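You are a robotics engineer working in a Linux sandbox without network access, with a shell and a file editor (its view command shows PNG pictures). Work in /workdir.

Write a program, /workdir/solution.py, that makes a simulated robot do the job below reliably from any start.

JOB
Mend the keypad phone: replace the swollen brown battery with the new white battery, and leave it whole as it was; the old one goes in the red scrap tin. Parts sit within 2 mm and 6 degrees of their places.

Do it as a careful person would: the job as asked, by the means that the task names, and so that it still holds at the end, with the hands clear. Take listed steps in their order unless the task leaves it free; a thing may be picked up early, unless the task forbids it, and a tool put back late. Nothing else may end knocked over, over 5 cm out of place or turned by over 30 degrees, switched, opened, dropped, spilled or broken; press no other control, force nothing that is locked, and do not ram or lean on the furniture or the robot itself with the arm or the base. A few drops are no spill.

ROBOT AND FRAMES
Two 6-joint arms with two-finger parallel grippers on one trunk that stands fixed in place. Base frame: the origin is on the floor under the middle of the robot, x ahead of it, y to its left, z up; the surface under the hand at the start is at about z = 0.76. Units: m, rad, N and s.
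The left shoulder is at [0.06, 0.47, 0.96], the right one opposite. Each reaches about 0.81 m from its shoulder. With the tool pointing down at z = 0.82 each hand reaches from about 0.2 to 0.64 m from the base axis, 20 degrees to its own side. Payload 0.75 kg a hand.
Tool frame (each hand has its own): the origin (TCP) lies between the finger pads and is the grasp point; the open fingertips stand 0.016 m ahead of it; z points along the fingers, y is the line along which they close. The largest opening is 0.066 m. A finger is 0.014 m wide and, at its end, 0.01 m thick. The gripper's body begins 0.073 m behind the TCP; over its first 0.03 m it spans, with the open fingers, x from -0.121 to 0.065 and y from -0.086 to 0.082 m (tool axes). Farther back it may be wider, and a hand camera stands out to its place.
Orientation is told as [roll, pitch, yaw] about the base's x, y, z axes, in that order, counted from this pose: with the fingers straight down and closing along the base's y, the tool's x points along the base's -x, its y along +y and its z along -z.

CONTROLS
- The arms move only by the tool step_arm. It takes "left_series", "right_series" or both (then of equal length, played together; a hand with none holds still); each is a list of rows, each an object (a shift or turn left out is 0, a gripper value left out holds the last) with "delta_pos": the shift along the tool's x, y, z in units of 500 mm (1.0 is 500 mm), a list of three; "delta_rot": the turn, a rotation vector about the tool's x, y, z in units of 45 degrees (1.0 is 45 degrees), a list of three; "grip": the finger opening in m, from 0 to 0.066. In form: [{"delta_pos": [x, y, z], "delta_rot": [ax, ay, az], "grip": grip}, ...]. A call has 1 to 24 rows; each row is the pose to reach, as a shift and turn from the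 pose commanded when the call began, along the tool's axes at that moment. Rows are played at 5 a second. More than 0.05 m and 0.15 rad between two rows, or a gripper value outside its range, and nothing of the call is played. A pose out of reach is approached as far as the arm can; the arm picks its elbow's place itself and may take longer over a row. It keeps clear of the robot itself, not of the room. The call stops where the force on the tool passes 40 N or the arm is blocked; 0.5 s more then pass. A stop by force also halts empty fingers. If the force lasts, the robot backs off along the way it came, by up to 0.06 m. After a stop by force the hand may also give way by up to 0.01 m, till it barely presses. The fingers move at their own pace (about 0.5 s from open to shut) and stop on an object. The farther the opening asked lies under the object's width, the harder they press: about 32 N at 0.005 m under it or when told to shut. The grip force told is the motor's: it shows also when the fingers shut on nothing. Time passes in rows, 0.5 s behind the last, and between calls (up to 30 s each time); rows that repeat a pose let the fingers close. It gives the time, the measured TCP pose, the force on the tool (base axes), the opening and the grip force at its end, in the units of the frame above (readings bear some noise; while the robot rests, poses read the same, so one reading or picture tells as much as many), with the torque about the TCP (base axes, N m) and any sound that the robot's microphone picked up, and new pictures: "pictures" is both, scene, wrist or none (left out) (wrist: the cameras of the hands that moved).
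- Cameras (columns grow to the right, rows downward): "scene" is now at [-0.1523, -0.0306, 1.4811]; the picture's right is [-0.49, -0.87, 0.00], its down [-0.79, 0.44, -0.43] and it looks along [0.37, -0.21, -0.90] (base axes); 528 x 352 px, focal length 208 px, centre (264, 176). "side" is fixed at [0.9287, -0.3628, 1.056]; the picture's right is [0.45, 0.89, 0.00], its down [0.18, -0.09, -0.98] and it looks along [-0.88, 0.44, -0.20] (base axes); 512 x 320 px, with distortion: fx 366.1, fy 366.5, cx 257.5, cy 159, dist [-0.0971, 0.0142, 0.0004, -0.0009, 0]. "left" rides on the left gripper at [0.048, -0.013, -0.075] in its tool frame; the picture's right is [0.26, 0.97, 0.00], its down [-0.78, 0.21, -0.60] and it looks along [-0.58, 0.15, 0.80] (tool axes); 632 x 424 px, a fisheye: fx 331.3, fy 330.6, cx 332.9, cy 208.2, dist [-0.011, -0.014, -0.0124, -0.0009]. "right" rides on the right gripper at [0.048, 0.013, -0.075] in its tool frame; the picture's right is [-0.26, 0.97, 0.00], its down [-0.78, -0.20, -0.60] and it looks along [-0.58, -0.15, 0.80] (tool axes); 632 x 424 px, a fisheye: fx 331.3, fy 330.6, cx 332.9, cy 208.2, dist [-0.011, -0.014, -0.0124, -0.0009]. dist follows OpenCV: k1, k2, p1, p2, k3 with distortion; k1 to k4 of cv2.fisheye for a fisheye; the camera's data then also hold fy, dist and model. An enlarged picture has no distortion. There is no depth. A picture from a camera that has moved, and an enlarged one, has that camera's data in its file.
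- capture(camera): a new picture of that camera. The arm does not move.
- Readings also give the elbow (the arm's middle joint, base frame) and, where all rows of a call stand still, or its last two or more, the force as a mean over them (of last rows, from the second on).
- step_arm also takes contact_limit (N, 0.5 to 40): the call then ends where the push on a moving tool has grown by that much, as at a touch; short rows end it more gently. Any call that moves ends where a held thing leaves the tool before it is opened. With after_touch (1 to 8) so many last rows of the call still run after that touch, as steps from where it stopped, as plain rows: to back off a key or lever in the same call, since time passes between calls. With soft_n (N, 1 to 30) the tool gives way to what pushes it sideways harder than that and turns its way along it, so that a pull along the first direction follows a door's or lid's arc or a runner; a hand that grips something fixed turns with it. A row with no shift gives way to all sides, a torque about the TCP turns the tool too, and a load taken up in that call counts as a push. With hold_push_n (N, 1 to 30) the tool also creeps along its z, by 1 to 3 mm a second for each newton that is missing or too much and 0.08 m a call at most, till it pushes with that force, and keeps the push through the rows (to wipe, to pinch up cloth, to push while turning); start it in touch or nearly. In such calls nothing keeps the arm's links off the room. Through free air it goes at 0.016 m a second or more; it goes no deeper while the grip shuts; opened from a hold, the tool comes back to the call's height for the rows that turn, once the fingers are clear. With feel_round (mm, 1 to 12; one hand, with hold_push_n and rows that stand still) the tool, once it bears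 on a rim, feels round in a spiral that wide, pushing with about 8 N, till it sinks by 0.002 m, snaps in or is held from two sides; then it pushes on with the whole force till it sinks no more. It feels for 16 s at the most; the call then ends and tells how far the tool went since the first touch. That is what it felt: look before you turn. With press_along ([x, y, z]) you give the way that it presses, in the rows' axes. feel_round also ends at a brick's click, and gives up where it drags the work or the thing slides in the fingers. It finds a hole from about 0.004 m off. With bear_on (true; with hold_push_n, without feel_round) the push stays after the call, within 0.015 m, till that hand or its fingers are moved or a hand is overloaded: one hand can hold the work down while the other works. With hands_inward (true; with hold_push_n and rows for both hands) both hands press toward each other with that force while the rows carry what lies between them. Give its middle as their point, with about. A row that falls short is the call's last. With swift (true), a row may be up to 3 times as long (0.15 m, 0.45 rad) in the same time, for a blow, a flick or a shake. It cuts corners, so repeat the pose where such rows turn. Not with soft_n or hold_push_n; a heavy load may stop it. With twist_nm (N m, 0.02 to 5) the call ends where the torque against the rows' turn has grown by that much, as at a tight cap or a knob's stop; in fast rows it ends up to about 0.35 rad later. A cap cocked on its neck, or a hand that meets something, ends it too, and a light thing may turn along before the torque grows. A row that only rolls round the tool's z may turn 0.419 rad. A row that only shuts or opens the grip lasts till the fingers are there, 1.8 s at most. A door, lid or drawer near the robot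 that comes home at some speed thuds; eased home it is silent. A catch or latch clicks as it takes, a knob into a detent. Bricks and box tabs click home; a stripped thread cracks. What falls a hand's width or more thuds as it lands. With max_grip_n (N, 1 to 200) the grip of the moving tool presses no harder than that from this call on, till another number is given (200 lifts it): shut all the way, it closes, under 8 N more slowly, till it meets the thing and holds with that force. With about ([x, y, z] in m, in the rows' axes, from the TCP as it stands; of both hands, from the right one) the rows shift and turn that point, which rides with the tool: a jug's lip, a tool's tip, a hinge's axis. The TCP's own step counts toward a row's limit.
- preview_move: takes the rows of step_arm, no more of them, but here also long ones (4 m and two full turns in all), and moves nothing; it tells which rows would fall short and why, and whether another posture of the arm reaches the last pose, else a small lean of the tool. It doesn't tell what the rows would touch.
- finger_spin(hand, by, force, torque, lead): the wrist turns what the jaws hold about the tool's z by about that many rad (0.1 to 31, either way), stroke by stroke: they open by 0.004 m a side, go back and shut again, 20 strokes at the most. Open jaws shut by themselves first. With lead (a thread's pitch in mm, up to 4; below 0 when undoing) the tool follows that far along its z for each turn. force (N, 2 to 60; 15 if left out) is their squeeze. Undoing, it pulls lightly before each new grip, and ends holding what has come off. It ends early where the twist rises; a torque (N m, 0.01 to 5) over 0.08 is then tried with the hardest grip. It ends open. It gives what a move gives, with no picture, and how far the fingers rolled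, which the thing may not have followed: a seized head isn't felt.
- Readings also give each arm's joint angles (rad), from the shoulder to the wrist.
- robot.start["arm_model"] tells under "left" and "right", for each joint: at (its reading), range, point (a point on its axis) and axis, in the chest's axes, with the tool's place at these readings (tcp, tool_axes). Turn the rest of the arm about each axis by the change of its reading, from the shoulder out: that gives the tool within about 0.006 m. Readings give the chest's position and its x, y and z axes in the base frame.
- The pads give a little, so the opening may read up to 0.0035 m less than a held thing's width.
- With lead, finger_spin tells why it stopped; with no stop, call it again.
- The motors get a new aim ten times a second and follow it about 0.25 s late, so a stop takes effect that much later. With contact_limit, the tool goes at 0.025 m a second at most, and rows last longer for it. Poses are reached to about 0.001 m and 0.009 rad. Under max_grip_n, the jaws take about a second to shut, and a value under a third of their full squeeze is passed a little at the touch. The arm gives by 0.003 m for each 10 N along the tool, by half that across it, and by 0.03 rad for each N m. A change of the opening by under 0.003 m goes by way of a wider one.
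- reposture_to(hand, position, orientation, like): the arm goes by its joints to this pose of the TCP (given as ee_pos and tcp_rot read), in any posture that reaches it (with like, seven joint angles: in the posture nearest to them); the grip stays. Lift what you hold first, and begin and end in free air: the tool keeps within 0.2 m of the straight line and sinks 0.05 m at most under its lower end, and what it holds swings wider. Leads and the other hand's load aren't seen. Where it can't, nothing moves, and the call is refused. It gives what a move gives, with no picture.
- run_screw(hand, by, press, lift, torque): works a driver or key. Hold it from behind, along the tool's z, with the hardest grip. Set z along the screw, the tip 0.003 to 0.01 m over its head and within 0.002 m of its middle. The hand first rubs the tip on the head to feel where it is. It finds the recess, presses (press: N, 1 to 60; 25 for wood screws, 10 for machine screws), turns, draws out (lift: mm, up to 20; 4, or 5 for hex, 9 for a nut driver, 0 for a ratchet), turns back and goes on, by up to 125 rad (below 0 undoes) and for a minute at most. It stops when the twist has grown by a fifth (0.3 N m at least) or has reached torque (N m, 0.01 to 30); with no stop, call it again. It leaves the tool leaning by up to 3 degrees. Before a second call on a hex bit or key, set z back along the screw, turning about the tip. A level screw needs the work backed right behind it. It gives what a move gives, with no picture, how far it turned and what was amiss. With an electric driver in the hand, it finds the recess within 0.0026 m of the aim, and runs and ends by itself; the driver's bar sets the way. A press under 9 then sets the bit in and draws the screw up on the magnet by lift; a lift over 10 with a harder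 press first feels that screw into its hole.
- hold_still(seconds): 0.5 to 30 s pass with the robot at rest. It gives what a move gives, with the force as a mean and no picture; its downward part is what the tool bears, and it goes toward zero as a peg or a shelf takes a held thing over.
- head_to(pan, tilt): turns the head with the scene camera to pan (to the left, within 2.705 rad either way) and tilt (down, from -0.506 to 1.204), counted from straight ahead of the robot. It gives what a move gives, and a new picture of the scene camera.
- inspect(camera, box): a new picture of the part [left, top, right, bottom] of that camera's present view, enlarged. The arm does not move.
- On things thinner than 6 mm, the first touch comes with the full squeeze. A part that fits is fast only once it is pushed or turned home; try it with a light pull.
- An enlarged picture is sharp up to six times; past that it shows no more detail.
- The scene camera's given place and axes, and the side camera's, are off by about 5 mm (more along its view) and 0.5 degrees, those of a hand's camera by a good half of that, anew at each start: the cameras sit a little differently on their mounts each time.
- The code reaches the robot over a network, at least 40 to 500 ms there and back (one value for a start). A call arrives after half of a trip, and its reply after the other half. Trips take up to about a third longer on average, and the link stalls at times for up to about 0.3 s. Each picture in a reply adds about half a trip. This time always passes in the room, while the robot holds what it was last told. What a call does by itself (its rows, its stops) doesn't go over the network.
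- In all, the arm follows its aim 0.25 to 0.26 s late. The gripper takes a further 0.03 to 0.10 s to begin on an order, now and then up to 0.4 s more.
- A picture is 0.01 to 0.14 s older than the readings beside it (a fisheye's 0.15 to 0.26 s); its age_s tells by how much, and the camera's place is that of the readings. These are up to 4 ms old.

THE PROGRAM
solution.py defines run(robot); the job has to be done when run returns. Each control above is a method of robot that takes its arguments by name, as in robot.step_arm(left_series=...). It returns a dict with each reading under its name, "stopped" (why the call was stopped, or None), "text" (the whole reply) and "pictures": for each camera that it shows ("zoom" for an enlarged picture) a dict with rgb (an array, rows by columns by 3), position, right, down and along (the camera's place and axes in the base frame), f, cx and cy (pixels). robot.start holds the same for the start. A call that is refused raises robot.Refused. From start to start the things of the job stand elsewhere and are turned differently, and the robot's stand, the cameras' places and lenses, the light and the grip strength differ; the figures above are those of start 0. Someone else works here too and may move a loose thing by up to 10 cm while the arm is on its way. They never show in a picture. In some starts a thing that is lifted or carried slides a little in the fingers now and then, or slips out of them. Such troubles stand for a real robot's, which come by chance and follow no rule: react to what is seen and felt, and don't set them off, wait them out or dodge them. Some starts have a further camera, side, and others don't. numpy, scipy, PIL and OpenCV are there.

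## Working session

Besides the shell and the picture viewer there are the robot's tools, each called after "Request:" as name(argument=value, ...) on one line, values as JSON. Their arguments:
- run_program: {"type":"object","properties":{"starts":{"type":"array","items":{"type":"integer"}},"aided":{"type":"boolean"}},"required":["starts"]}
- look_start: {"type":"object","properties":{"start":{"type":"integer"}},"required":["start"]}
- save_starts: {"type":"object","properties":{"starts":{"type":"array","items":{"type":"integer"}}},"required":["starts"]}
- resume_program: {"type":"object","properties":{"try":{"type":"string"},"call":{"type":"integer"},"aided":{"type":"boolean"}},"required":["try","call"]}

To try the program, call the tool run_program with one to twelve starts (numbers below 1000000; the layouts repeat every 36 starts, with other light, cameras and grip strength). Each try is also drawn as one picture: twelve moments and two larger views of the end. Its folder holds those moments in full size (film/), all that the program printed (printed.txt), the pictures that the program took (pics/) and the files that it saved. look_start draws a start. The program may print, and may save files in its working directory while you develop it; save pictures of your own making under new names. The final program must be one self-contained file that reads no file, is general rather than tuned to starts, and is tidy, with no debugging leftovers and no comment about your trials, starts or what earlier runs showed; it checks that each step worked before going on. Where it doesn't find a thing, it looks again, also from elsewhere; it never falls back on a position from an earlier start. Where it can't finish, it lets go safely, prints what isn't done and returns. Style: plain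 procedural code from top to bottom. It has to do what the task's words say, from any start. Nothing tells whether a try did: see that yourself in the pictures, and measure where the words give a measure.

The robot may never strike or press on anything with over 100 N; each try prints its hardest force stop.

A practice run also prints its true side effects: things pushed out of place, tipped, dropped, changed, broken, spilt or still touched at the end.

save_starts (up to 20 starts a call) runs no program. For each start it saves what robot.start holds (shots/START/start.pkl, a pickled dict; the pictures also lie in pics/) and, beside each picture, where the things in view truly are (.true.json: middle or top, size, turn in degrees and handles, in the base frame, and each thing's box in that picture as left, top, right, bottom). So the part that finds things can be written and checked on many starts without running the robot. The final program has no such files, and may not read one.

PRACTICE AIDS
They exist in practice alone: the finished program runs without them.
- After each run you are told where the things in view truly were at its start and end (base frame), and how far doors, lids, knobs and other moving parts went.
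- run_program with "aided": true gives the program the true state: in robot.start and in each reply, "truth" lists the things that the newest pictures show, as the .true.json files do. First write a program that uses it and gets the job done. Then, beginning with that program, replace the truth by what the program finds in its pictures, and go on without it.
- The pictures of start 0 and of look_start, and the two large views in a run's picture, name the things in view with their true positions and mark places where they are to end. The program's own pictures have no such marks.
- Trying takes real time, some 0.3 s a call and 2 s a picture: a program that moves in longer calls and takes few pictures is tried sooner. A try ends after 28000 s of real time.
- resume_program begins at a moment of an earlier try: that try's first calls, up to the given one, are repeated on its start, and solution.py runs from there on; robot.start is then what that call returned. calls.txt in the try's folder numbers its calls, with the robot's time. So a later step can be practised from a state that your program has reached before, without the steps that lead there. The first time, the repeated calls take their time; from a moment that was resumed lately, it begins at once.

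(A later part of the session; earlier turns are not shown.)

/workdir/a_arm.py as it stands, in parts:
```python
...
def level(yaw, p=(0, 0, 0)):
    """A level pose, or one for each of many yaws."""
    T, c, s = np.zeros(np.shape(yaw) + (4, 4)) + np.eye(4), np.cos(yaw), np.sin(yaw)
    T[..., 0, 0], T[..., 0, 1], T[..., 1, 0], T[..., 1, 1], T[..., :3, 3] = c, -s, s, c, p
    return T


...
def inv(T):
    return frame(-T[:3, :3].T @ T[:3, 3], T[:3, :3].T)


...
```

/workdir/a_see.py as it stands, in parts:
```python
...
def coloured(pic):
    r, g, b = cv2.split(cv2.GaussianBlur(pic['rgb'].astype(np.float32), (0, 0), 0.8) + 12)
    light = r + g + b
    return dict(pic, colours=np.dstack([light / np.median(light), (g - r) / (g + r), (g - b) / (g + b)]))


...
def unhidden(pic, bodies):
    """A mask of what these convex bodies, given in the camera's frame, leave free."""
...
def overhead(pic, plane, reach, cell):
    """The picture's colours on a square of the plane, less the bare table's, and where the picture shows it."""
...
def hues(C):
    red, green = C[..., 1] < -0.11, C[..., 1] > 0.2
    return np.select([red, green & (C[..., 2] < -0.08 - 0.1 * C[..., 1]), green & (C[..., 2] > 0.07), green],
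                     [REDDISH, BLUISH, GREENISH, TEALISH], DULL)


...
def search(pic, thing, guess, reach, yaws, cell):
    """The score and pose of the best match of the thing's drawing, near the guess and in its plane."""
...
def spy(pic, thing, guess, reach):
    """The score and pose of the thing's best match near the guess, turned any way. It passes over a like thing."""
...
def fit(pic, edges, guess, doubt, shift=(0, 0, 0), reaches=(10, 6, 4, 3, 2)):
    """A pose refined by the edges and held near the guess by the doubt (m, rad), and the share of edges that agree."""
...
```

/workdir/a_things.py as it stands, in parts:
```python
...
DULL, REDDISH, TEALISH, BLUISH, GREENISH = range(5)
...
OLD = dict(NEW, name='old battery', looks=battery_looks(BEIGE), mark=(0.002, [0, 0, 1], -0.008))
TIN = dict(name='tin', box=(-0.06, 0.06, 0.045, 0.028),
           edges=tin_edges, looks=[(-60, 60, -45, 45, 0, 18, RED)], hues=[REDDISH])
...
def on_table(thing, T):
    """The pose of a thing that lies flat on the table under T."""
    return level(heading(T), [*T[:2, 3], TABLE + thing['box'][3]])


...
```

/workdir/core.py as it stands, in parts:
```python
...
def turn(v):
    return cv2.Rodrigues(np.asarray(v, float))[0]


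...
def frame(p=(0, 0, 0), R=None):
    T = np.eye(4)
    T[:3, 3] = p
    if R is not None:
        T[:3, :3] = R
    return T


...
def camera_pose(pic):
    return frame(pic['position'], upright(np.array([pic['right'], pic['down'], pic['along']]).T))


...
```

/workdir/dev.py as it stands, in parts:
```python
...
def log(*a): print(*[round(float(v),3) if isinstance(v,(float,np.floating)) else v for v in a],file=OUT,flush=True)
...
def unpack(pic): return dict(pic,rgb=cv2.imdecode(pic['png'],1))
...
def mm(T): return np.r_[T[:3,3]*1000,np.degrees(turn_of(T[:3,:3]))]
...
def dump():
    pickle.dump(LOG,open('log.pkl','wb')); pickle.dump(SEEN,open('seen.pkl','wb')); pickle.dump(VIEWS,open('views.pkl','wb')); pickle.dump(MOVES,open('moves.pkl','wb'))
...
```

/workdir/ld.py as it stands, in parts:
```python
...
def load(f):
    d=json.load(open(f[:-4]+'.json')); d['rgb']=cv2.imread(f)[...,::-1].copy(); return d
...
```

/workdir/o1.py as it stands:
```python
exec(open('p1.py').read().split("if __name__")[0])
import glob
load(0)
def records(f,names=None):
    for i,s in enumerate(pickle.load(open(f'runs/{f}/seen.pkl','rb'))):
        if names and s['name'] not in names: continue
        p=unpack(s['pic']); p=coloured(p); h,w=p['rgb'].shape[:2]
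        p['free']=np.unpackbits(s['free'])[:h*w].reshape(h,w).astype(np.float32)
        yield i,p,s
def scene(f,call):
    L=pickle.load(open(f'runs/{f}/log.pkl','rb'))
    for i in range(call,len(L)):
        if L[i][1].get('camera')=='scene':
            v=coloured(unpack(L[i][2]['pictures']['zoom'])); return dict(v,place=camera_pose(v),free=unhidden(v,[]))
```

```bash
cd /workdir && export OMP_NUM_THREADS=1 && cat > q4.py <<'E'
exec(open('o1.py').read())
import os
part=int(sys.argv[1]); out=[]
D=[d for d in sorted(glob.glob('runs/0[34]*_start*')) if int(d[5:8])>=35 and os.path.exists(d+'/views.pkl') and os.path.exists(d+'/log.pkl')]
for d in D[part::2]:
    L=pickle.load(open(d+'/log.pkl','rb')); V=pickle.load(open(d+'/views.pkl','rb')); done=set()
    for call,pl in V:
        o=L[call][2]; tr={t['name']:t for t in o.get('truth',[])}
        if 'red scrap tin' not in tr: continue
        tin=tr['red scrap tin']; b=tr.get('swollen brown battery')
        TT=level(np.radians(tin['yaw']+90),tin['centre'])
        rel=(inv(TT)@np.r_[b['centre'],1])[:3] if b else np.array([9,9,9.])
        key=tuple(np.round(rel[:2]/0.004)) if np.hypot(*rel[:2])<0.13 else 'far'
        if key in done: continue
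        done.add(key)
        v=coloured(unpack(o['pictures']['zoom'])); v=dict(v,place=camera_pose(v),free=unhidden(v,[]))
        st,T=spy(v,TIN,on_table(TIN,TT),0.04)
        s,B=spy(v,OLD,on_table(OLD,T),0.06)
        C,sh=overhead(v,T,0.06,0.002); W=(hues(C)!=REDDISH)[30-19:30+20,30-26:30+27]
        r=(d[5:],call,rel*1000,b['tilt'] if b else -1,float(s),(inv(T)@B)[:2,3]*1000,W.sum()*0.04)
        out.append(r)
pickle.dump(out,open(f'tinview{part}.pkl','wb'))
E
(python3 q4.py 0 & python3 q4.py 1; wait); cat > q5.py <<'E'
import pickle,numpy as np
np.set_printoptions(suppress=True,precision=0)
R=pickle.load(open('tinview0.pkl','rb'))+pickle.load(open('tinview1.pkl','rb'))
I=[r for r in R if abs(r[2][0])<58 and abs(r[2][1])<43]; O=[r for r in R if not(abs(r[2][0])<58 and abs(r[2][1])<43)]
print(len(I),len(O))
print('in'); [print(*r[:4],round(r[4],2),r[5],round(r[6],1)) for r in sorted(I,key=lambda r:r[4])[:14]]
print('in, least area'); [print(*r[:4],round(r[4],2),r[5],round(r[6],1)) for r in sorted(I,key=lambda r:r[6])[:6]]
print('out'); [print(*r[:4],round(r[4],2),r[5],round(r[6],1)) for r in sorted(O,key=lambda r:-r[4])[:16]]
print('out, in window'); [print(*r[:4],round(r[4],2),r[5],round(r[6],1)) for r in sorted([r for r in O if abs(r[5][0])<48 and abs(r[5][1])<33],key=lambda r:-r[4])[:6]]
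print('out, most area'); [print(*r[:4],round(r[4],2),r[5],round(r[6],1)) for r in sorted(O,key=lambda r:-r[6])[:8]]
E
python3 q5.py
```

```text
   spy TIN 0.04 0.757 [ 347.08 -134.16  -22.  ]
   spy OLD 0.06 passes over 0.266 [ 297.13 -142.42  152.  ]
   spy TIN 0.04 0.733 [ 462.29 -146.51   -7.  ]
   spy OLD 0.06 0.342 [ 308.16 -109.72 -118.  ]
   spy OLD 0.06 passes over 0.283 [ 417.8  -159.77   80.  ]
   spy OLD 0.06 0.249 [ 451.29 -178.72  173.  ]
   spy TIN 0.04 0.757 [ 347.08 -134.16  -22.  ]
   spy TIN 0.04 0.562 [ 465.3  -148.52  173.  ]
   spy OLD 0.06 passes over 0.267 [ 297.13 -142.42  152.  ]
   spy OLD 0.06 0.8 [ 465.7  -144.74   59.  ]
   spy OLD 0.06 0.34 [ 308.63 -108.84 -118.  ]
   spy TIN 0.04 0.579 [ 347.08 -134.16  -22.  ]
   spy OLD 0.06 0.792 [ 349.48 -132.31   47.  ]
   spy TIN 0.04 0.688 [ 459.24 -208.59  141.  ]
   spy OLD 0.06 passes over 0.261 [ 412.31 -205.15  144.  ]
   spy TIN 0.04 0.758 [469.62 -99.2   -2.  ]
   spy OLD 0.06 passes over 0.332 [ 455.97 -240.87  -39.  ]
   spy OLD 0.06 passes over 0.264 [ 423.43 -109.2    82.  ]
   spy OLD 0.06 0.4 [ 420.72  -89.47 -104.  ]
   spy TIN 0.04 0.553 [ 459.24 -208.59  141.  ]
   spy TIN 0.04 0.561 [465.26 -98.33  -3.  ]
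   spy OLD 0.06 0.791 [ 457.66 -207.48 -105.  ]
   spy OLD 0.06 0.807 [469.25 -98.54  87.  ]
   spy TIN 0.04 0.8 [ 342.75 -161.06    1.  ]
   spy TIN 0.04 0.765 [ 466.46 -122.54 -176.  ]
   spy OLD 0.06 0.277 [ 299.89 -144.04   91.  ]
   spy OLD 0.06 passes over 0.294 [ 423.59 -135.76   91.  ]
   spy OLD 0.06 0.342 [ 419.73 -119.42  -92.  ]
   spy TIN 0.04 0.621 [ 350.32 -159.05    1.  ]
   spy OLD 0.06 0.791 [ 348.45 -166.08   91.  ]
   spy TIN 0.04 0.593 [ 466.01 -122.8     4.  ]
   spy OLD 0.06 0.774 [ 470.28 -126.52   94.  ]
   spy TIN 0.04 0.763 [ 381.23 -138.3   -10.  ]
   spy OLD 0.06 0.264 [ 336.14 -147.06   74.  ]
   spy TIN 0.04 0.823 [ 329.76 -163.98   13.  ]
   spy TIN 0.04 0.581 [ 382.27 -138.3   -10.  ]
   spy OLD 0.06 0.238 [ 286.08 -161.5  -167.  ]
   spy OLD 0.06 0.783 [ 381.95 -132.8  -100.  ]
   spy TIN 0.04 0.649 [ 329.82 -164.2    13.  ]
   spy OLD 0.06 0.785 [ 329.62 -163.7  -101.  ]
   spy TIN 0.04 0.867 [265.11 -67.31  93.  ]
   spy TIN 0.04 0.777 [489.65 -90.92 178.  ]
   spy OLD 0.06 0.218 [ 252.35 -114.68  180.  ]
   spy OLD 0.06 passes over 0.26 [ 447.06 -104.75   82.  ]
   spy OLD 0.06 0.334 [448.9  -74.94 -86.  ]
   spy TIN 0.04 0.6 [489.65 -90.92 178.  ]
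   spy TIN 0.04 0.75 [ 362.31 -137.09  -17.  ]
   spy OLD 0.06 0.794 [496.59 -85.48  64.  ]
   spy OLD 0.06 passes over 0.236 [ 314.63 -149.47  157.  ]
   spy OLD 0.06 0.264 [ 360.49 -166.99  163.  ]
   spy TIN 0.04 0.756 [ 477.79  -83.68 -174.  ]
   spy TIN 0.04 0.749 [ 362.31 -137.09  -17.  ]
   spy OLD 0.06 passes over 0.281 [ 433.05 -100.53   93.  ]
   spy OLD 0.06 passes over 0.238 [ 314.16 -150.04  154.  ]
   spy OLD 0.06 0.385 [427.54 -85.02 -96.  ]
   spy OLD 0.06 0.253 [ 363.36 -167.86  163.  ]
   spy TIN 0.04 0.573 [ 477.79  -83.68 -174.  ]
   spy TIN 0.04 0.579 [ 363.03 -136.84  163.  ]
   spy OLD 0.06 0.781 [478.42 -83.   -81.  ]
   spy OLD 0.06 0.777 [ 366.35 -139.11  -86.  ]
   spy TIN 0.04 0.791 [ 409.   -159.03    6.  ]
   spy TIN 0.04 0.816 [ 354.16 -216.23 -173.  ]
   spy OLD 0.06 0.274 [ 367.5  -173.92  -81.  ]
   spy OLD 0.06 0.265 [ 310.43 -218.54  -83.  ]
   spy TIN 0.04 0.791 [ 409.99 -158.92    6.  ]
   spy TIN 0.04 0.624 [ 356.23 -254.85  161.  ]
   spy OLD 0.06 0.238 [ 365.77 -149.52 -174.  ]
   spy OLD 0.06 0.759 [ 356.76 -258.81   92.  ]
   spy TIN 0.04 0.618 [ 409.   -159.03    6.  ]
   spy OLD 0.06 0.788 [ 411.12 -158.76 -105.  ]
   spy TIN 0.04 0.755 [ 442.55 -169.88 -141.  ]
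   spy OLD 0.06 0.299 [ 402.77 -187.74  -54.  ]
   spy TIN 0.04 0.794 [418.23 -86.54  21.  ]
   spy TIN 0.04 0.605 [ 445.67 -166.76 -141.  ]
   spy OLD 0.06 0.275 [ 374.71  -90.36 -159.  ]
   spy OLD 0.06 0.749 [ 452.24 -166.85  -51.  ]
   spy TIN 0.04 0.631 [418.23 -86.54  21.  ]
   spy OLD 0.06 0.773 [421.67 -84.19 -69.  ]
   spy TIN 0.04 0.793 [ 483.43 -158.16 -151.  ]
   spy OLD 0.06 passes over 0.231 [ 452.23 -193.95  119.  ]
   spy TIN 0.04 0.851 [312.79 -96.24 -63.  ]
   spy OLD 0.06 0.279 [ 437.22 -167.64  -67.  ]
   spy OLD 0.06 0.197 [ 270.2   -74.21 -150.  ]
   spy TIN 0.04 0.667 [ 314.95 -100.56  -63.  ]
   spy TIN 0.04 0.613 [ 483.43 -158.16 -151.  ]
   spy OLD 0.06 0.788 [ 318.24 -104.82 -153.  ]
   spy OLD 0.06 0.78 [ 479.64 -163.69  119.  ]
   spy TIN 0.04 0.769 [ 340.96 -130.57   -7.  ]
   spy OLD 0.06 passes over 0.222 [ 292.61 -143.41   77.  ]
   spy TIN 0.04 0.775 [ 447.15 -197.35  175.  ]
   spy OLD 0.06 0.327 [ 322.01 -161.76  173.  ]
   spy OLD 0.06 0.279 [ 402.98 -205.6    82.  ]
   spy TIN 0.04 0.598 [ 446.85 -196.99  175.  ]
   spy TIN 0.04 0.573 [ 341.04 -130.46   -7.  ]
   spy OLD 0.06 0.757 [ 451.21 -193.85 -116.  ]
   spy OLD 0.06 0.812 [ 342.13 -127.3   -76.  ]
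   spy TIN 0.04 0.69 [ 459.24 -208.58  141.  ]
   spy TIN 0.04 0.79 [ 447.15  -64.69 -104.  ]
   spy OLD 0.06 passes over 0.264 [ 412.72 -204.46  138.  ]
   spy OLD 0.06 passes over 0.224 [ 427.03 -104.47  163.  ]
   spy OLD 0.06 passes over 0.323 [ 457.53 -242.13  -39.  ]
   spy OLD 0.06 passes over 0.225 [ 476.13 -116.34   -8.  ]
   spy TIN 0.04 0.555 [ 462.16 -206.92  142.  ]
   spy TIN 0.04 0.791 [ 447.15  -64.69 -104.  ]
   spy OLD 0.06 0.787 [ 462.5  -205.09 -104.  ]
   spy OLD 0.06 passes over 0.226 [ 427.03 -104.47  163.  ]
   spy OLD 0.06 passes over 0.224 [ 476.13 -116.34   -8.  ]
   spy TIN 0.04 0.817 [ 354.16 -216.22 -173.  ]
   spy TIN 0.04 0.785 [ 448.22  -64.71 -104.  ]
   spy OLD 0.06 0.26 [ 310.56 -219.52  -83.  ]
   spy OLD 0.06 passes over 0.23 [ 427.01 -105.22  166.  ]
   spy OLD 0.06 passes over 0.201 [ 477.22 -116.36   -8.  ]
   spy TIN 0.04 0.642 [ 360.04 -216.25 -173.  ]
   spy OLD 0.06 0.786 [ 361.21 -215.57   73.  ]
   spy TIN 0.04 0.595 [452.43 -67.03  77.  ]
   spy OLD 0.06 passes over 0.676 [467.82 -57.03 122.  ]
   spy OLD 0.06 passes over 0.24 [ 432.93 -108.22  167.  ]
   spy TIN 0.04 0.792 [ 483.44 -158.17 -151.  ]
   spy OLD 0.06 0.23 [ 452.24 -193.97  119.  ]
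   spy TIN 0.04 0.592 [457.47 -60.51  77.  ]
   spy OLD 0.06 passes over 0.678 [474.27 -50.77 122.  ]
   spy TIN 0.04 0.61 [ 480.95 -158.29 -151.  ]
   spy OLD 0.06 passes over 0.254 [ 438.12 -100.67  164.  ]
   spy OLD 0.06 0.78 [ 483.37 -162.67  119.  ]
   spy TIN 0.04 0.603 [462.83 -55.6   77.  ]
   spy OLD 0.06 passes over 0.68 [478.82 -46.36 122.  ]
   spy TIN 0.04 0.784 [ 504.61 -182.1  -170.  ]
   spy OLD 0.06 passes over 0.268 [442.42 -96.47 167.  ]
   spy OLD 0.06 passes over 0.276 [ 462.   -202.98   97.  ]
   spy OLD 0.06 0.302 [ 457.13 -174.05  -83.  ]
   spy TIN 0.04 0.868 [265.11 -67.31  93.  ]
   spy OLD 0.06 0.223 [ 252.35 -114.68  180.  ]
   spy TIN 0.04 0.602 [ 504.38 -181.63   10.  ]
   spy OLD 0.06 0.783 [ 507.92 -181.12 -101.  ]
   spy TIN 0.04 0.68 [265.06 -66.31  93.  ]
   spy OLD 0.06 0.805 [269.89 -63.5  159.  ]
   spy TIN 0.04 0.694 [ 405.97 -162.11  155.  ]
   spy TIN 0.04 0.853 [312.58 -95.9  117.  ]
   spy OLD 0.06 passes over 0.236 [ 361.46 -172.27  152.  ]
   spy OLD 0.06 0.214 [ 269.98  -73.88 -150.  ]
   spy OLD 0.06 passes over 0.308 [ 409.38 -195.2   -22.  ]
   spy TIN 0.04 0.661 [ 315.16 -100.88  -63.  ]
   spy TIN 0.04 0.553 [ 403.71 -159.84  -26.  ]
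   spy OLD 0.06 0.797 [ 317.98 -102.   -153.  ]
   spy OLD 0.06 0.797 [ 406.03 -162.67  -95.  ]
   spy TIN 0.04 0.8 [ 357.25 -137.92    2.  ]
   spy TIN 0.04 0.761 [ 463.23 -111.65   -4.  ]
   spy OLD 0.06 0.26 [ 314.19 -150.56   92.  ]
   spy OLD 0.06 passes over 0.262 [ 418.82 -125.11   80.  ]
   spy OLD 0.06 0.352 [ 417.6 -101.6 -103. ]
   spy TIN 0.04 0.8 [ 357.25 -137.92    2.  ]
   spy OLD 0.06 passes over 0.247 [ 314.33 -154.56   92.  ]
   spy TIN 0.04 0.577 [ 465.34 -109.59   -4.  ]
   spy OLD 0.06 0.308 [ 312.89 -122.33  -94.  ]
   spy OLD 0.06 0.813 [ 468.7  -104.45   62.  ]
   spy TIN 0.04 0.617 [ 357.25 -137.92    2.  ]
   spy TIN 0.04 0.767 [ 359.21 -180.65  -16.  ]
   spy OLD 0.06 0.811 [ 358.31 -133.82   68.  ]
   spy OLD 0.06 passes over 0.26 [ 310.62 -183.45   68.  ]
   spy OLD 0.06 0.353 [ 315.41 -160.   -112.  ]
   spy TIN 0.04 0.757 [481.44 -86.04 179.  ]
   spy OLD 0.06 0.279 [439.12 -96.76  86.  ]
   spy TIN 0.04 0.576 [ 365.98 -182.38  -16.  ]
   spy OLD 0.06 0.798 [ 365.27 -183.8  -106.  ]
   spy TIN 0.04 0.577 [481.48 -86.02 179.  ]
   spy OLD 0.06 0.767 [ 487.3   -80.35 -112.  ]
   spy TIN 0.04 0.809 [ 358.15 -186.93    4.  ]
   spy OLD 0.06 passes over 0.231 [ 315.47 -200.55   94.  ]
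   spy OLD 0.06 0.138 [ 317.56 -160.55   61.  ]
   spy TIN 0.04 0.764 [ 402.97 -152.31  171.  ]
   spy OLD 0.06 passes over 0.274 [ 357.14 -156.64   78.  ]
   spy TIN 0.04 0.639 [ 358.2  -186.69 -176.  ]
   spy OLD 0.06 0.375 [ 357.14 -138.46 -105.  ]
   spy OLD 0.06 0.803 [ 358.91 -185.68 -107.  ]
   spy TIN 0.04 0.576 [ 404.06 -151.12  171.  ]
   spy OLD 0.06 0.816 [ 406.28 -150.42  -99.  ]
   spy TIN 0.04 0.84 [436.2  -75.78  76.  ]
   spy OLD 0.06 0.209 [ 415.19 -114.74  -20.  ]
   spy TIN 0.04 0.789 [ 447.13  -64.69 -104.  ]
   spy OLD 0.06 passes over 0.22 [ 426.54 -104.08  160.  ]
   spy TIN 0.04 0.844 [436.2  -75.78  76.  ]
   spy OLD 0.06 passes over 0.189 [ 477.11 -116.48   -8.  ]
   spy OLD 0.06 0.222 [ 415.18 -114.48  -23.  ]
   spy TIN 0.04 0.796 [ 448.1   -64.93 -104.  ]
   spy TIN 0.04 0.669 [436.27 -75.54  76.  ]
   spy OLD 0.06 passes over 0.211 [ 426.43 -104.49  160.  ]
   spy OLD 0.06 0.781 [443.12 -76.09 -38.  ]
   spy OLD 0.06 passes over 0.195 [ 477.46 -115.98   -8.  ]
   spy TIN 0.04 0.613 [ 448.13  -64.59 -103.  ]
   spy TIN 0.04 0.768 [ 459.37  -92.96 -174.  ]
   spy OLD 0.06 0.791 [450.77 -75.13 -58.  ]
   spy OLD 0.06 passes over 0.264 [ 419.17 -112.23   90.  ]
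   spy OLD 0.06 0.375 [415.35 -93.37 -90.  ]
   spy TIN 0.04 0.599 [449.31 -64.96  77.  ]
   spy OLD 0.06 0.794 [453.35 -75.85 -58.  ]
   spy TIN 0.04 0.603 [ 459.37  -92.96 -174.  ]
   spy OLD 0.06 0.777 [461.63 -90.95 -84.  ]
   spy TIN 0.04 0.775 [ 475.19 -157.28  149.  ]
   spy OLD 0.06 passes over 0.272 [ 431.05 -143.51   50.  ]
   spy OLD 0.06 0.375 [ 437.85 -125.81 -136.  ]
   spy TIN 0.04 0.795 [ 354.18 -138.93    2.  ]
   spy OLD 0.06 0.26 [ 310.24 -155.6    92.  ]
   spy TIN 0.04 0.612 [ 475.22 -157.22  -31.  ]
   spy TIN 0.04 0.794 [ 355.18 -138.89    2.  ]
   spy OLD 0.06 0.77 [ 478.49 -154.48 -100.  ]
   spy OLD 0.06 0.263 [ 310.24 -155.6    92.  ]
   spy TIN 0.04 0.76 [ 356.24 -123.84  -22.  ]
   spy TIN 0.04 0.609 [ 352.06 -136.89    2.  ]
   spy OLD 0.06 0.227 [ 333.43 -146.12  -22.  ]
   spy OLD 0.06 0.803 [ 348.1  -138.03   92.  ]
   spy TIN 0.04 0.59 [ 356.24 -123.84  -22.  ]
   spy OLD 0.06 0.805 [ 352.87 -126.84   68.  ]
   spy TIN 0.04 0.755 [ 468.51 -109.02   -4.  ]
   spy OLD 0.06 passes over 0.28 [ 420.05 -116.97   80.  ]
   spy OLD 0.06 0.422 [ 419.57  -98.07 -103.  ]
   spy TIN 0.04 0.767 [ 372.25 -134.    176.  ]
   spy TIN 0.04 0.557 [ 468.51 -109.02   -4.  ]
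   spy OLD 0.06 passes over 0.256 [ 327.   -157.26  161.  ]
   spy OLD 0.06 0.794 [ 472.79 -103.24  -94.  ]
   spy OLD 0.06 0.279 [ 372.97 -166.79  176.  ]
   spy TIN 0.04 0.622 [ 447.26  -64.47 -104.  ]
   spy OLD 0.06 0.788 [452.42 -74.23 -23.  ]
   spy TIN 0.04 0.588 [ 376.94 -132.83  176.  ]
   spy OLD 0.06 0.797 [ 379.31 -130.88   62.  ]
   spy TIN 0.04 0.763 [ 380.31 -126.32  145.  ]
   spy OLD 0.06 0.333 [ 340.8  -132.11  -35.  ]
   spy TIN 0.04 0.81 [ 482.82 -154.99 -151.  ]
   spy TIN 0.04 0.761 [ 380.31 -126.32  145.  ]
   spy OLD 0.06 0.225 [ 442.22 -168.49 -154.  ]
   spy OLD 0.06 0.328 [ 341.62 -132.69  -35.  ]
   spy TIN 0.04 0.643 [ 482.82 -154.99 -151.  ]
   spy TIN 0.04 0.601 [ 385.27 -129.31  -35.  ]
   spy OLD 0.06 0.776 [ 483.88 -158.98  119.  ]
   spy OLD 0.06 0.812 [ 386.67 -128.02   34.  ]
   spy TIN 0.04 0.778 [ 463.22 -115.25 -176.  ]
   spy TIN 0.04 0.763 [ 385.18 -136.86  171.  ]
   spy OLD 0.06 passes over 0.266 [ 341.28 -146.41   75.  ]
   spy OLD 0.06 passes over 0.299 [ 418.95 -129.65   88.  ]
   spy OLD 0.06 0.357 [ 342.49 -123.11 -105.  ]
   spy OLD 0.06 0.395 [ 415.13 -111.61  -95.  ]
   spy TIN 0.04 0.598 [ 384.37 -135.58   -9.  ]
   spy TIN 0.04 0.591 [ 464.22 -115.19 -176.  ]
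   spy OLD 0.06 0.785 [ 386.52 -137.57   57.  ]
   spy OLD 0.06 0.794 [ 465.29 -116.11   94.  ]
   spy TIN 0.04 0.597 [ 447.17  -64.37 -103.  ]
   spy TIN 0.04 0.826 [ 326.81 -178.1    13.  ]
   spy OLD 0.06 0.732 [460.9  -57.08 -64.  ]
   spy OLD 0.06 0.243 [ 281.75 -174.06 -167.  ]
   spy TIN 0.04 0.791 [ 337.83 -181.93  -11.  ]
   spy TIN 0.04 0.803 [ 326.82 -179.02   13.  ]
   spy OLD 0.06 0.278 [ 291.05 -184.7    79.  ]
   spy OLD 0.06 0.449 [ 361.79 -122.58  -68.  ]
   spy TIN 0.04 0.601 [ 342.28 -178.    -11.  ]
   spy TIN 0.04 0.65 [ 323.68 -178.36   13.  ]
   spy OLD 0.06 0.798 [ 342.85 -179.37  -80.  ]
   spy OLD 0.06 0.799 [ 323.57 -178.4   -77.  ]
   spy TIN 0.04 0.866 [ 298.91 -148.81   89.  ]
   spy TIN 0.04 0.733 [ 486.36 -187.44  -16.  ]
   spy OLD 0.06 passes over 0.303 [ 243.44 -148.68   83.  ]
   spy OLD 0.06 passes over 0.283 [ 432.1  -192.73  134.  ]
   spy OLD 0.06 0.39 [ 242.09 -178.1    95.  ]
   spy OLD 0.06 0.362 [ 440.21 -166.71 -121.  ]
   spy TIN 0.04 0.794 [ 351.08 -159.51    1.  ]
   spy TIN 0.04 0.546 [ 487.64 -185.95  -16.  ]
   spy OLD 0.06 passes over 0.282 [ 307.85 -175.49   91.  ]
   spy OLD 0.06 0.779 [ 487.96 -184.9   -85.  ]
   spy OLD 0.06 0.342 [ 306.45 -142.62  -89.  ]
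   spy TIN 0.04 0.627 [ 351.94 -159.9     1.  ]
   spy TIN 0.04 0.767 [ 391.84 -132.05  -10.  ]
   spy OLD 0.06 0.577 [ 363.11 -141.67 -101.  ]
   spy OLD 0.06 passes over 0.255 [ 348.79 -139.98   74.  ]
   spy OLD 0.06 0.331 [ 349.15 -117.23 -109.  ]
   spy TIN 0.04 0.761 [ 391.84 -132.05  -10.  ]
   spy TIN 0.04 0.763 [493.46 -94.3   -2.  ]
   spy OLD 0.06 0.572 [387.63 -67.42 -73.  ]
   spy OLD 0.06 passes over 0.283 [ 449.45 -104.23   82.  ]
   spy OLD 0.06 0.363 [450.75 -77.99 -86.  ]
   spy TIN 0.04 0.599 [ 389.76 -131.01  -10.  ]
   spy OLD 0.06 0.773 [ 393.21 -120.79  -79.  ]
   spy TIN 0.04 0.582 [493.54 -94.17 178.  ]
   spy OLD 0.06 0.789 [495.78 -92.29 -92.  ]
   spy TIN 0.04 0.755 [ 459.84 -150.24   -7.  ]
   spy OLD 0.06 passes over 0.269 [ 416.57 -156.48   80.  ]
   spy TIN 0.04 0.624 [ 351.1  -159.51    1.  ]
   spy OLD 0.06 0.371 [ 417.09 -139.58 -103.  ]
   spy OLD 0.06 0.784 [ 350.89 -147.51   91.  ]
   spy TIN 0.04 0.754 [ 459.84 -150.24   -7.  ]
   spy OLD 0.06 passes over 0.265 [ 416.57 -156.48   80.  ]
   spy OLD 0.06 0.366 [ 417.09 -139.58 -103.  ]
   spy TIN 0.04 0.766 [ 372.27 -133.99  176.  ]
   spy OLD 0.06 passes over 0.254 [ 327.02 -157.26  161.  ]
   spy OLD 0.06 0.272 [ 371.98 -166.72  176.  ]
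   spy TIN 0.04 0.594 [ 459.72 -151.23   -7.  ]
   spy OLD 0.06 0.759 [ 452.36 -137.44   71.  ]
   spy TIN 0.04 0.764 [ 372.27 -133.99  176.  ]
   spy OLD 0.06 0.447 [371.5  -69.99 -25.  ]
   spy TIN 0.04 0.748 [462.89 -89.66 178.  ]
   spy OLD 0.06 passes over 0.251 [ 416.85 -113.23  154.  ]
   spy OLD 0.06 0.317 [ 414.3   -82.12 -107.  ]
   spy TIN 0.04 0.765 [ 372.27 -133.99  176.  ]
   spy OLD 0.06 passes over 0.249 [ 326.04 -156.21  155.  ]
   spy TIN 0.04 0.583 [462.89 -89.66 178.  ]
   spy OLD 0.06 0.218 [ 381.67 -167.29  179.  ]
   spy OLD 0.06 0.635 [441.78 -86.72  79.  ]
   spy TIN 0.04 0.766 [ 372.27 -133.99  176.  ]
   spy TIN 0.04 0.854 [278.06 -64.15 -86.  ]
   spy OLD 0.06 0.627 [394.19 -72.41 -94.  ]
   spy OLD 0.06 0.182 [ 257.44 -103.41  -83.  ]
   spy TIN 0.04 0.765 [ 372.27 -133.99  176.  ]
   spy OLD 0.06 0.637 [ 389.81  -68.97 -100.  ]
   spy TIN 0.04 0.662 [278.91 -63.44  94.  ]
   spy OLD 0.06 0.804 [ 283.85  -62.44 -176.  ]
   spy TIN 0.04 0.6 [ 372.23 -135.1   176.  ]
   spy OLD 0.06 0.563 [ 388.82 -122.17 -100.  ]
   spy TIN 0.04 0.864 [ 298.91 -148.81   89.  ]
   spy OLD 0.06 passes over 0.292 [ 244.39 -146.84   86.  ]
   spy TIN 0.04 0.796 [ 416.91 -165.   -174.  ]
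   spy OLD 0.06 0.364 [ 242.09 -178.1    95.  ]
   spy OLD 0.06 0.296 [ 370.4  -154.41   96.  ]
   spy TIN 0.04 0.797 [ 416.91 -165.   -174.  ]
   spy OLD 0.06 0.282 [ 370.5  -155.41   96.  ]
   spy TIN 0.04 0.686 [ 478.99 -220.73  141.  ]
   spy OLD 0.06 passes over 0.265 [ 429.44 -215.92  141.  ]
   spy TIN 0.04 0.796 [ 416.91 -165.   -174.  ]
   spy OLD 0.06 passes over 0.324 [ 473.71 -251.69  -33.  ]
   spy OLD 0.06 0.3 [ 370.4  -154.41   96.  ]
   spy TIN 0.04 0.562 [ 479.77 -221.36  141.  ]
   spy TIN 0.04 0.617 [ 418.22 -164.27 -174.  ]
   spy OLD 0.06 0.589 [ 482.96 -191.65 -141.  ]
   spy OLD 0.06 0.776 [ 417.29 -164.88 -105.  ]
   spy TIN 0.04 0.752 [ 373.94 -141.68  -17.  ]
   spy OLD 0.06 passes over 0.24 [ 324.98 -154.22  154.  ]
   spy OLD 0.06 0.286 [ 367.34 -170.12  163.  ]
   spy TIN 0.04 0.8 [426.57 -79.05  21.  ]
   spy OLD 0.06 0.269 [380.66 -80.6  111.  ]
   spy TIN 0.04 0.574 [ 376.09 -139.84  -17.  ]
   spy OLD 0.06 0.778 [ 379.84 -136.81 -107.  ]
   spy TIN 0.04 0.802 [426.57 -79.05  21.  ]
   spy OLD 0.06 0.249 [382.49 -84.25 108.  ]
   spy TIN 0.04 0.809 [ 349.08 -215.94    7.  ]
   spy TIN 0.04 0.651 [426.57 -79.05  21.  ]
   spy OLD 0.06 0.272 [ 304.74 -210.35   94.  ]
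   spy OLD 0.06 0.748 [419.47 -68.92 111.  ]
   spy TIN 0.04 0.784 [ 349.07 -216.82 -173.  ]
   spy OLD 0.06 passes over 0.345 [ 387.91 -162.12  106.  ]
   spy OLD 0.06 0.267 [ 305.03 -217.15  -83.  ]
   spy TIN 0.04 0.882 [313.05 -99.03 117.  ]
   spy OLD 0.06 0.173 [ 270.8   -75.59 -153.  ]
   spy TIN 0.04 0.807 [ 349.07 -216.82 -173.  ]
   spy OLD 0.06 0.26 [ 304.74 -211.23   94.  ]
   spy TIN 0.04 0.88 [313.05 -99.03 117.  ]
   spy OLD 0.06 0.176 [ 263.13  -77.75 -162.  ]
   spy TIN 0.04 0.638 [ 348.96 -215.99    7.  ]
   spy OLD 0.06 0.791 [ 351.43 -219.71   97.  ]
   spy TIN 0.04 0.882 [313.05 -99.03 117.  ]
   spy OLD 0.06 0.176 [ 269.97  -76.18 -150.  ]
   spy TIN 0.04 0.792 [ 421.39 -163.44   39.  ]
   spy TIN 0.04 0.693 [ 314.92 -101.88  -63.  ]
   spy OLD 0.06 0.773 [ 319.67 -104.62 -174.  ]
   spy OLD 0.06 passes over 0.288 [ 382.42 -181.45  129.  ]
   spy OLD 0.06 0.382 [ 399.41 -203.12  135.  ]
   spy TIN 0.04 0.652 [ 423.38 -161.44   39.  ]
   spy OLD 0.06 0.781 [ 425.23 -162.45  -51.  ]
   spy TIN 0.04 0.767 [ 445.35 -206.59  175.  ]
   spy OLD 0.06 passes over 0.289 [ 400.51 -217.85   85.  ]
   spy OLD 0.06 0.362 [ 403.4  -185.79  -98.  ]
   spy TIN 0.04 0.792 [ 338.39 -134.29   -7.  ]
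   spy OLD 0.06 0.239 [ 293.22 -140.39   80.  ]
   spy TIN 0.04 0.765 [ 445.35 -206.59  175.  ]
   spy OLD 0.06 passes over 0.29 [ 400.51 -217.85   85.  ]
   spy OLD 0.06 0.362 [ 403.21 -186.19  -92.  ]
   spy TIN 0.04 0.791 [ 338.39 -134.29   -7.  ]
   spy OLD 0.06 passes over 0.243 [ 293.22 -140.39   80.  ]
   spy OLD 0.06 0.29 [ 319.56 -164.54  173.  ]
   spy TIN 0.04 0.583 [ 445.35 -206.59  175.  ]
   spy OLD 0.06 0.786 [ 445.81 -202.75   64.  ]
   spy TIN 0.04 0.605 [ 337.3  -138.16   -7.  ]
   spy OLD 0.06 0.792 [ 340.72 -138.98  -76.  ]
   spy TIN 0.04 0.762 [481.98 -80.02  -1.  ]
   spy OLD 0.06 passes over 0.265 [432.5  -98.12 140.  ]
   spy OLD 0.06 0.343 [ 435.61  -72.33 -100.  ]
   spy TIN 0.04 0.767 [ 498.69 -183.15 -170.  ]
   spy OLD 0.06 passes over 0.285 [ 457.84 -206.67   97.  ]
   spy OLD 0.06 0.372 [ 452.38 -189.75  -86.  ]
   spy TIN 0.04 0.763 [481.98 -80.02  -1.  ]
   spy OLD 0.06 passes over 0.27 [432.5  -98.12 140.  ]
   spy TIN 0.04 0.594 [ 498.69 -183.15 -170.  ]
   spy OLD 0.06 0.344 [ 434.47  -73.67 -106.  ]
   spy OLD 0.06 0.754 [ 503.1  -181.58  -80.  ]
   spy TIN 0.04 0.764 [481.98 -80.02  -1.  ]
   spy OLD 0.06 passes over 0.274 [432.5  -98.12 140.  ]
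   spy OLD 0.06 0.314 [ 434.09  -74.55 -109.  ]
   spy TIN 0.04 0.584 [482.06 -80.    -1.  ]
   spy OLD 0.06 0.777 [ 487.46  -75.2  -115.  ]
69 100
in
046_start54 184 [ 6. 17.  4.] 28 0.56 [-16. -14.] 15.5
041_start52 118 [ 2. 24.  6.] 32 0.58 [11. 18.] 12.5
046_start50 85 [-29.  18.   4.] 28 0.59 [ 16. -25.] 16.0
041_start51 74 [-26.   3.  -7.] 0 0.64 [21. -2.] 14.6
039_start13 5 [-9.  4. -7.] 180 0.73 [-10.  12.] 19.3
046_start60 89 [-4. 14. -7.] 0 0.75 [-3. 12.] 15.2
036_start25 108 [-3. -0. -7.] 0 0.75 [-5.  4.] 18.4
046_start67 171 [ 3.  5. -7.] 0 0.75 [-5. -1.] 18.4
036_start29 110 [ 3.  3. -7.] 0 0.76 [-4. -4.] 18.5
036_start23 333 [ 0. -3. -7.] 0 0.76 [-2.  4.] 17.6
041_start46 138 [-13.  13.  -7.] 0 0.76 [-9. 13.] 17.7
037_start32 72 [ 4.  5. -7.] 0 0.77 [-6. -6.] 18.4
038_start37 91 [-0.  4. -7.] 0 0.77 [1. 4.] 18.1
046_start62 115 [-3. -1. -7.] 0 0.77 [5. 3.] 17.6
in, least area
041_start52 118 [ 2. 24.  6.] 32 0.58 [11. 18.] 12.5
041_start51 74 [-26.   3.  -7.] 0 0.64 [21. -2.] 14.6
046_start60 89 [-4. 14. -7.] 0 0.75 [-3. 12.] 15.2
046_start54 184 [ 6. 17.  4.] 28 0.56 [-16. -14.] 15.5
046_start50 85 [-29.  18.   4.] 28 0.59 [ 16. -25.] 16.0
040_start13 2 [ 9. -8. -7.] 180 0.79 [8. 7.] 16.0
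out
046_start54 165 [ 15.  73. -11.] 0 0.64 [-13. -66.] 0.0
046_start54 149 [ 19.  73. -11.] 0 0.63 [-18. -63.] 0.0
041_start44 93 [-28.  67.   3.] 34 0.57 [-15.  63.] 0.0
041_start45 95 [35. 67.  3.] 34 0.45 [47. 47.] 0.0
046_start54 90 [ -8.  76. -11.] 0 0.45 [  5. -64.] 0.0
038_start71 8 [9000. 9000. 9000.] -1 0.42 [-50.   8.] 0.0
035_start15 8 [9000. 9000. 9000.] -1 0.4 [-49.   8.] 0.0
041_start43 8 [9000. 9000. 9000.] -1 0.39 [48. -7.] 0.0
041_start48 8 [9000. 9000. 9000.] -1 0.39 [-30.  56.] 0.0
036_start21 8 [9000. 9000. 9000.] -1 0.38 [50. -4.] 0.0
046_start61 8 [9000. 9000. 9000.] -1 0.38 [-42. -17.] 0.0
038_start57 8 [9000. 9000. 9000.] -1 0.38 [44. -4.] 0.0
037_start34 8 [9000. 9000. 9000.] -1 0.38 [47. -7.] 0.0
038_start37 8 [9000. 9000. 9000.] -1 0.38 [48. -8.] 0.0
046_start67 8 [9000. 9000. 9000.] -1 0.37 [47. -2.] 0.0
041_start46 8 [9000. 9000. 9000.] -1 0.37 [-44.   5.] 0.0
out, in window
041_start43 8 [9000. 9000. 9000.] -1 0.39 [48. -7.] 0.0
046_start61 8 [9000. 9000. 9000.] -1 0.38 [-42. -17.] 0.0
038_start57 8 [9000. 9000. 9000.] -1 0.38 [44. -4.] 0.0
037_start34 8 [9000. 9000. 9000.] -1 0.38 [47. -7.] 0.0
046_start67 8 [9000. 9000. 9000.] -1 0.37 [47. -2.] 0.0
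041_start46 8 [9000. 9000. 9000.] -1 0.37 [-44.   5.] 0.0
out, most area
037_start13 184 [-71. -64.   0.] 0 0.0 [0. 0.] 20.4
037_start13 205 [-67. -67.   0.] 0 0.0 [0. 0.] 20.2
037_start13 153 [-80. -59.   0.] 0 0.0 [0. 0.] 20.0
035_start10 8 [9000. 9000. 9000.] -1 0.25 [ -7. -33.] 0.0
035_start14 8 [9000. 9000. 9000.] -1 0.0 [0. 0.] 0.0
035_start16 8 [9000. 9000. 9000.] -1 0.28 [-43.  18.] 0.0
035_start8 8 [9000. 9000. 9000.] -1 0.26 [-43. -16.] 0.0
036_start17 8 [9000. 9000. 9000.] -1 0.22 [-47.  15.] 0.0
```

```bash
cd /workdir && export OMP_NUM_THREADS=1 && cat > q4.py <<'E'
exec(open('o1.py').read())
import os
def log(*a): pass
part=int(sys.argv[1]); out=[]
D=[d for d in sorted(glob.glob('runs/0[34]*_start*')) if int(d[5:8])>=31 and os.path.exists(d+'/views.pkl') and os.path.exists(d+'/log.pkl')]
for d in D[part::2]:
    try: L=pickle.load(open(d+'/log.pkl','rb')); V=pickle.load(open(d+'/views.pkl','rb'))
    except Exception: continue
    done=set()
    for call,pl in V:
        o=L[call][2]; tr={t['name']:t for t in o.get('truth',[])}
        if 'red scrap tin' not in tr: continue
        tin=tr['red scrap tin']; TT=level(np.radians(tin['yaw']+90),tin['centre'])
        rels=[(inv(TT)@np.r_[tr[n]['centre'],1])[:3] if n in tr else np.array([9,9,9.]) for n in('swollen brown battery','new white battery','teal battery cover')]
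        key=tuple(tuple(np.round(rel[:2]/0.004)) if np.hypot(*rel[:2])<0.1 else 'far' for rel in rels)
        if key in done: continue
        done.add(key)
        v=coloured(unpack(o['pictures']['zoom'])); v=dict(v,place=camera_pose(v),free=unhidden(v,[]))
        st,T=spy(v,TIN,on_table(TIN,TT),0.04)
        C=overhead(v,T,0.1,0.002)[0][31:70,24:77]
        out.append((d[5:],call,[r*1000 for r in rels],C,hues(C)))
pickle.dump(out,open(f'tinview{part}.pkl','wb'))
E
(python3 q4.py 0 & python3 q4.py 1; wait); cat > q5.py <<'E'
import pickle,numpy as np
np.set_printoptions(suppress=True,precision=0)
R=pickle.load(open('tinview0.pkl','rb'))+pickle.load(open('tinview1.pkl','rb'))
ins=lambda p: abs(p[0])<58 and abs(p[1])<43
def st(r):
    C=r[3][r[4]==0]; return len(C), round(float(np.median(C[:,2])),3) if len(C) else 0, int((C[:,2]>0).sum()), int((C[:,2]>0.02).sum())
I=[r for r in R if ins(r[2][0])]; O=[r for r in R if not ins(r[2][0])]
print(len(I),len(O))
for k in (0,1,2,3):
  print('in',k); [print(*r[:2],r[2][0],st(r)) for r in sorted(I,key=lambda r:st(r)[k])[:4]]
print('out'); [print(*r[:2],*r[2],st(r)) for r in sorted(O,key=lambda r:-st(r)[0])[:10]]
E
python3 q5.py
```

```text
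84 106
in 0
041_start52 118 [ 2. 24.  6.] (310, 0.039, 254, 238)
041_start51 74 [-26.   3.  -7.] (360, 0.022, 282, 197)
046_start60 89 [-4. 14. -7.] (376, 0.023, 299, 219)
046_start54 184 [ 6. 17.  4.] (382, 0.036, 321, 301)
in 1
046_start61 93 [ 2. -3. -7.] (425, 0.011, 292, 165)
037_start33 96 [ 1. -2. -7.] (434, 0.018, 329, 206)
041_start41 287 [-2.  0. -7.] (468, 0.021, 364, 241)
032_start5 118 [ 2.  6. -7.] (461, 0.021, 354, 243)
in 2
041_start52 118 [ 2. 24.  6.] (310, 0.039, 254, 238)
041_start51 74 [-26.   3.  -7.] (360, 0.022, 282, 197)
046_start61 93 [ 2. -3. -7.] (425, 0.011, 292, 165)
046_start50 85 [-29.  18.   4.] (402, 0.033, 299, 267)
in 3
046_start61 93 [ 2. -3. -7.] (425, 0.011, 292, 165)
041_start51 74 [-26.   3.  -7.] (360, 0.022, 282, 197)
037_start33 96 [ 1. -2. -7.] (434, 0.018, 329, 206)
046_start60 89 [-4. 14. -7.] (376, 0.023, 299, 219)
out
037_start13 184 [-71. -64.   0.] [-7. 11. -7.] [ -19. -134.  -10.] (503, -0.079, 17, 12)
037_start13 205 [-67. -67.   0.] [-7. 12. -7.] [ -15. -137.  -10.] (502, -0.079, 17, 13)
037_start13 153 [-80. -59.   0.] [-7. 12. -7.] [ -28. -130.  -10.] (496, -0.079, 17, 14)
031_start0 8 [9000. 9000. 9000.] [-71. 101. -11.] [ 31. 156.  -2.] (0, 0, 0, 0)
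031_start18 8 [9000. 9000. 9000.] [ 32. 306.  -9.] [-60. 113.  -2.] (0, 0, 0, 0)
032_start0 8 [9000. 9000. 9000.] [-71. 101. -11.] [ 31. 156.  -2.] (0, 0, 0, 0)
032_start18 8 [9000. 9000. 9000.] [ 32. 306.  -9.] [-60. 113.  -2.] (0, 0, 0, 0)
033_start12 8 [9000. 9000. 9000.] [  46. -125.  -11.] [ -40. -145.   -2.] (0, 0, 0, 0)
033_start2 8 [9000. 9000. 9000.] [  9. 355. -11.] [ 19. 150.  -2.] (0, 0, 0, 0)
033_start4 8 [9000. 9000. 9000.] [-46. 271.  -8.] [  2. 104.  -2.] (0, 0, 0, 0)
```

```bash
cd /workdir && export OMP_NUM_THREADS=1 && cat > q6.py <<'E'
exec(open('o1.py').read())
def log(*a): pass
def identify2(pic, thing, guess, reach, halves=(0,),seed=0,N=16,slant=(0.12,0.12)):
    best, rng = (guess, 0), np.random.default_rng(seed)
    matches = [search(pic, thing, guess, reach, half + np.radians(np.arange(-15, 16, 3)), 0.001) for half in halves]
    starts = [T for score, T in sorted(matches, key=lambda match: -match[0]) if score > 0.25]
    for k in range(N * len(starts)):
        start, scatter = best[0] if k % 4 == 3 else starts[k % 4 % len(starts)], float(k > 1)
        s=slant[k>=16] if k%4!=3 else 0.12
        start = start @ frame(rng.normal(0, 0.002 * scatter, 3), turn(rng.normal(0, scatter, 3) * [s, s, 0.012]))
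        found = fit(pic, thing['edges'], start, (0.01, 0.1), reaches=(30, 20, 12, 8, 5, 3, 2)[k // 4 % 3:])
        if found[1] > best[1] + 0.03:
            best = found
        if best[1] >= 0.93:
            break
    return best
for i,p,s in records('046_start50'):
    if i in (22,23,24,25):
        for kw in (dict(),dict(slant=(0.12,0.3)),dict(N=32,slant=(0.12,0.3)),dict(N=32,slant=(0.12,0.45))):
            t0=time.time(); R=[identify2(p,OLD,s['guess'],0.012,(0,np.pi),seed,**kw) for seed in range(5)]
            print(i,kw,[(round(float(b[1]),2),int(np.degrees(np.arccos(b[0][2,2])))) for b in R],round((time.time()-t0)/5,1))
E
python3 q6.py
```

```text
22 {} [(0.57, 5), (0.66, 1), (0.6, 4), (0.58, 4), (0.55, 3)] 2.0
22 {'slant': (0.12, 0.3)} [(0.61, 26), (0.66, 1), (0.6, 4), (0.58, 4), (0.55, 3)] 2.3
22 {'N': 32, 'slant': (0.12, 0.3)} [(0.61, 26), (0.66, 1), (0.6, 4), (0.58, 4), (0.61, 27)] 3.9
22 {'N': 32, 'slant': (0.12, 0.45)} [(0.57, 5), (0.66, 1), (0.6, 4), (0.58, 4), (0.62, 44)] 3.5
23 {} [(0.57, 5), (0.58, 4), (0.54, 3), (0.57, 4), (0.57, 3)] 1.9
23 {'slant': (0.12, 0.3)} [(0.61, 27), (0.58, 4), (0.54, 3), (0.57, 4), (0.54, 3)] 1.8
23 {'N': 32, 'slant': (0.12, 0.3)} [(0.61, 27), (0.58, 4), (0.61, 27), (0.57, 4), (0.57, 27)] 3.3
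23 {'N': 32, 'slant': (0.12, 0.45)} [(0.57, 5), (0.58, 4), (0.54, 3), (0.57, 4), (0.59, 26)] 3.3
24 {} [(0.53, 23), (0.44, 11), (0.5, 28), (0.91, 28), (0.5, 13)] 2.1
24 {'slant': (0.12, 0.3)} [(0.52, 32), (0.53, 27), (0.62, 30), (0.91, 28), (0.53, 28)] 1.7
24 {'N': 32, 'slant': (0.12, 0.3)} [(0.52, 32), (0.53, 27), (0.62, 30), (0.91, 28), (0.57, 32)] 3.0
24 {'N': 32, 'slant': (0.12, 0.45)} [(0.51, 28), (0.59, 33), (0.58, 44), (0.91, 28), (0.58, 46)] 3.2
25 {} [(0.9, 28), (0.9, 28), (0.55, 32), (0.91, 28), (0.9, 28)] 2.0
25 {'slant': (0.12, 0.3)} [(0.56, 14), (0.9, 28), (0.55, 32), (0.91, 28), (0.9, 28)] 1.9
25 {'N': 32, 'slant': (0.12, 0.3)} [(0.63, 23), (0.9, 28), (0.9, 28), (0.91, 28), (0.9, 28)] 3.4
25 {'N': 32, 'slant': (0.12, 0.45)} [(0.48, 3), (0.9, 28), (0.55, 32), (0.91, 28), (0.9, 28)] 4.0
```

```bash
cd /workdir && export OMP_NUM_THREADS=1 && cat > q6.py <<'E'
exec(open('o1.py').read())
def log(*a): pass
for i,p,s in records('046_start50'):
    if i in (22,23,24,25):
        g=s['guess']; print(i,mm(g))
        for tilt in ([0,0,0],[0,0.5,0],[0,-0.5,0],[0.5,0,0],[-0.5,0,0]):
            t0=time.time(); G=g@frame(R=turn(tilt))
            if any(tilt):
                ray=p['place'][:3,3]-g[:3,3]; G=frame(ray/ray[2]*0.011)@G
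            o=[]
            for half in (0,np.pi):
                sc,T=search(p,OLD,G,0.012,half+np.radians(np.arange(-15,16,3)),0.001)
                f=fit(p,battery_edges,T,(0.01,0.1),reaches=(30,20,12,8,5,3,2))
                o.append((round(float(sc),2),round(float(f[1]),2),int(np.degrees(np.arccos(f[0][2,2])))))
            print('   ',tilt,o,round(time.time()-t0,1))
E
python3 q6.py
```

```text
22 [ 464.79 -177.93  765.3     0.      0.   -138.  ]
    [0, 0, 0] [(0.48, 0.46, 5), (0.4, 0.45, 13)] 0.5
    [0, 0.5, 0] [(0.6, 0.87, 29), (0.45, 0.59, 29)] 0.5
    [0, -0.5, 0] [(0.37, 0.45, 28), (0.27, 0.26, 32)] 0.6
    [0.5, 0, 0] [(0.47, 0.43, 28), (0.4, 0.36, 18)] 0.5
    [-0.5, 0, 0] [(0.41, 0.34, 22), (0.36, 0.38, 33)] 0.5
23 [ 464.52 -177.56  765.3     0.      0.   -138.  ]
    [0, 0, 0] [(0.48, 0.54, 3), (0.4, 0.45, 2)] 0.5
    [0, 0.5, 0] [(0.61, 0.87, 29), (0.45, 0.59, 29)] 0.5
    [0, -0.5, 0] [(0.36, 0.53, 28), (0.27, 0.27, 32)] 0.5
    [0.5, 0, 0] [(0.48, 0.43, 24), (0.4, 0.33, 18)] 0.5
    [-0.5, 0, 0] [(0.42, 0.36, 21), (0.36, 0.37, 30)] 0.5
24 [ 459.48 -183.68  765.3     0.      0.   -135.  ]
    [0, 0, 0] [(0.38, 0.38, 12), (0.31, 0.37, 9)] 0.4
    [0, 0.5, 0] [(0.45, 0.91, 28), (0.28, 0.5, 26)] 0.4
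    [0, -0.5, 0] [(0.4, 0.38, 30), (0.3, 0.25, 24)] 0.4
    [0.5, 0, 0] [(0.39, 0.55, 23), (0.29, 0.2, 24)] 0.6
    [-0.5, 0, 0] [(0.41, 0.27, 30), (0.33, 0.29, 31)] 0.6
25 [ 458.29 -181.06  765.3     0.      0.   -144.  ]
    [0, 0, 0] [(0.38, 0.4, 7), (0.31, 0.34, 4)] 0.6
    [0, 0.5, 0] [(0.43, 0.9, 28), (0.27, 0.5, 26)] 0.6
    [0, -0.5, 0] [(0.4, 0.32, 22), (0.29, 0.33, 31)] 0.6
    [0.5, 0, 0] [(0.38, 0.6, 23), (0.28, 0.41, 23)] 0.6
    [-0.5, 0, 0] [(0.42, 0.45, 35), (0.34, 0.29, 37)] 0.4
```

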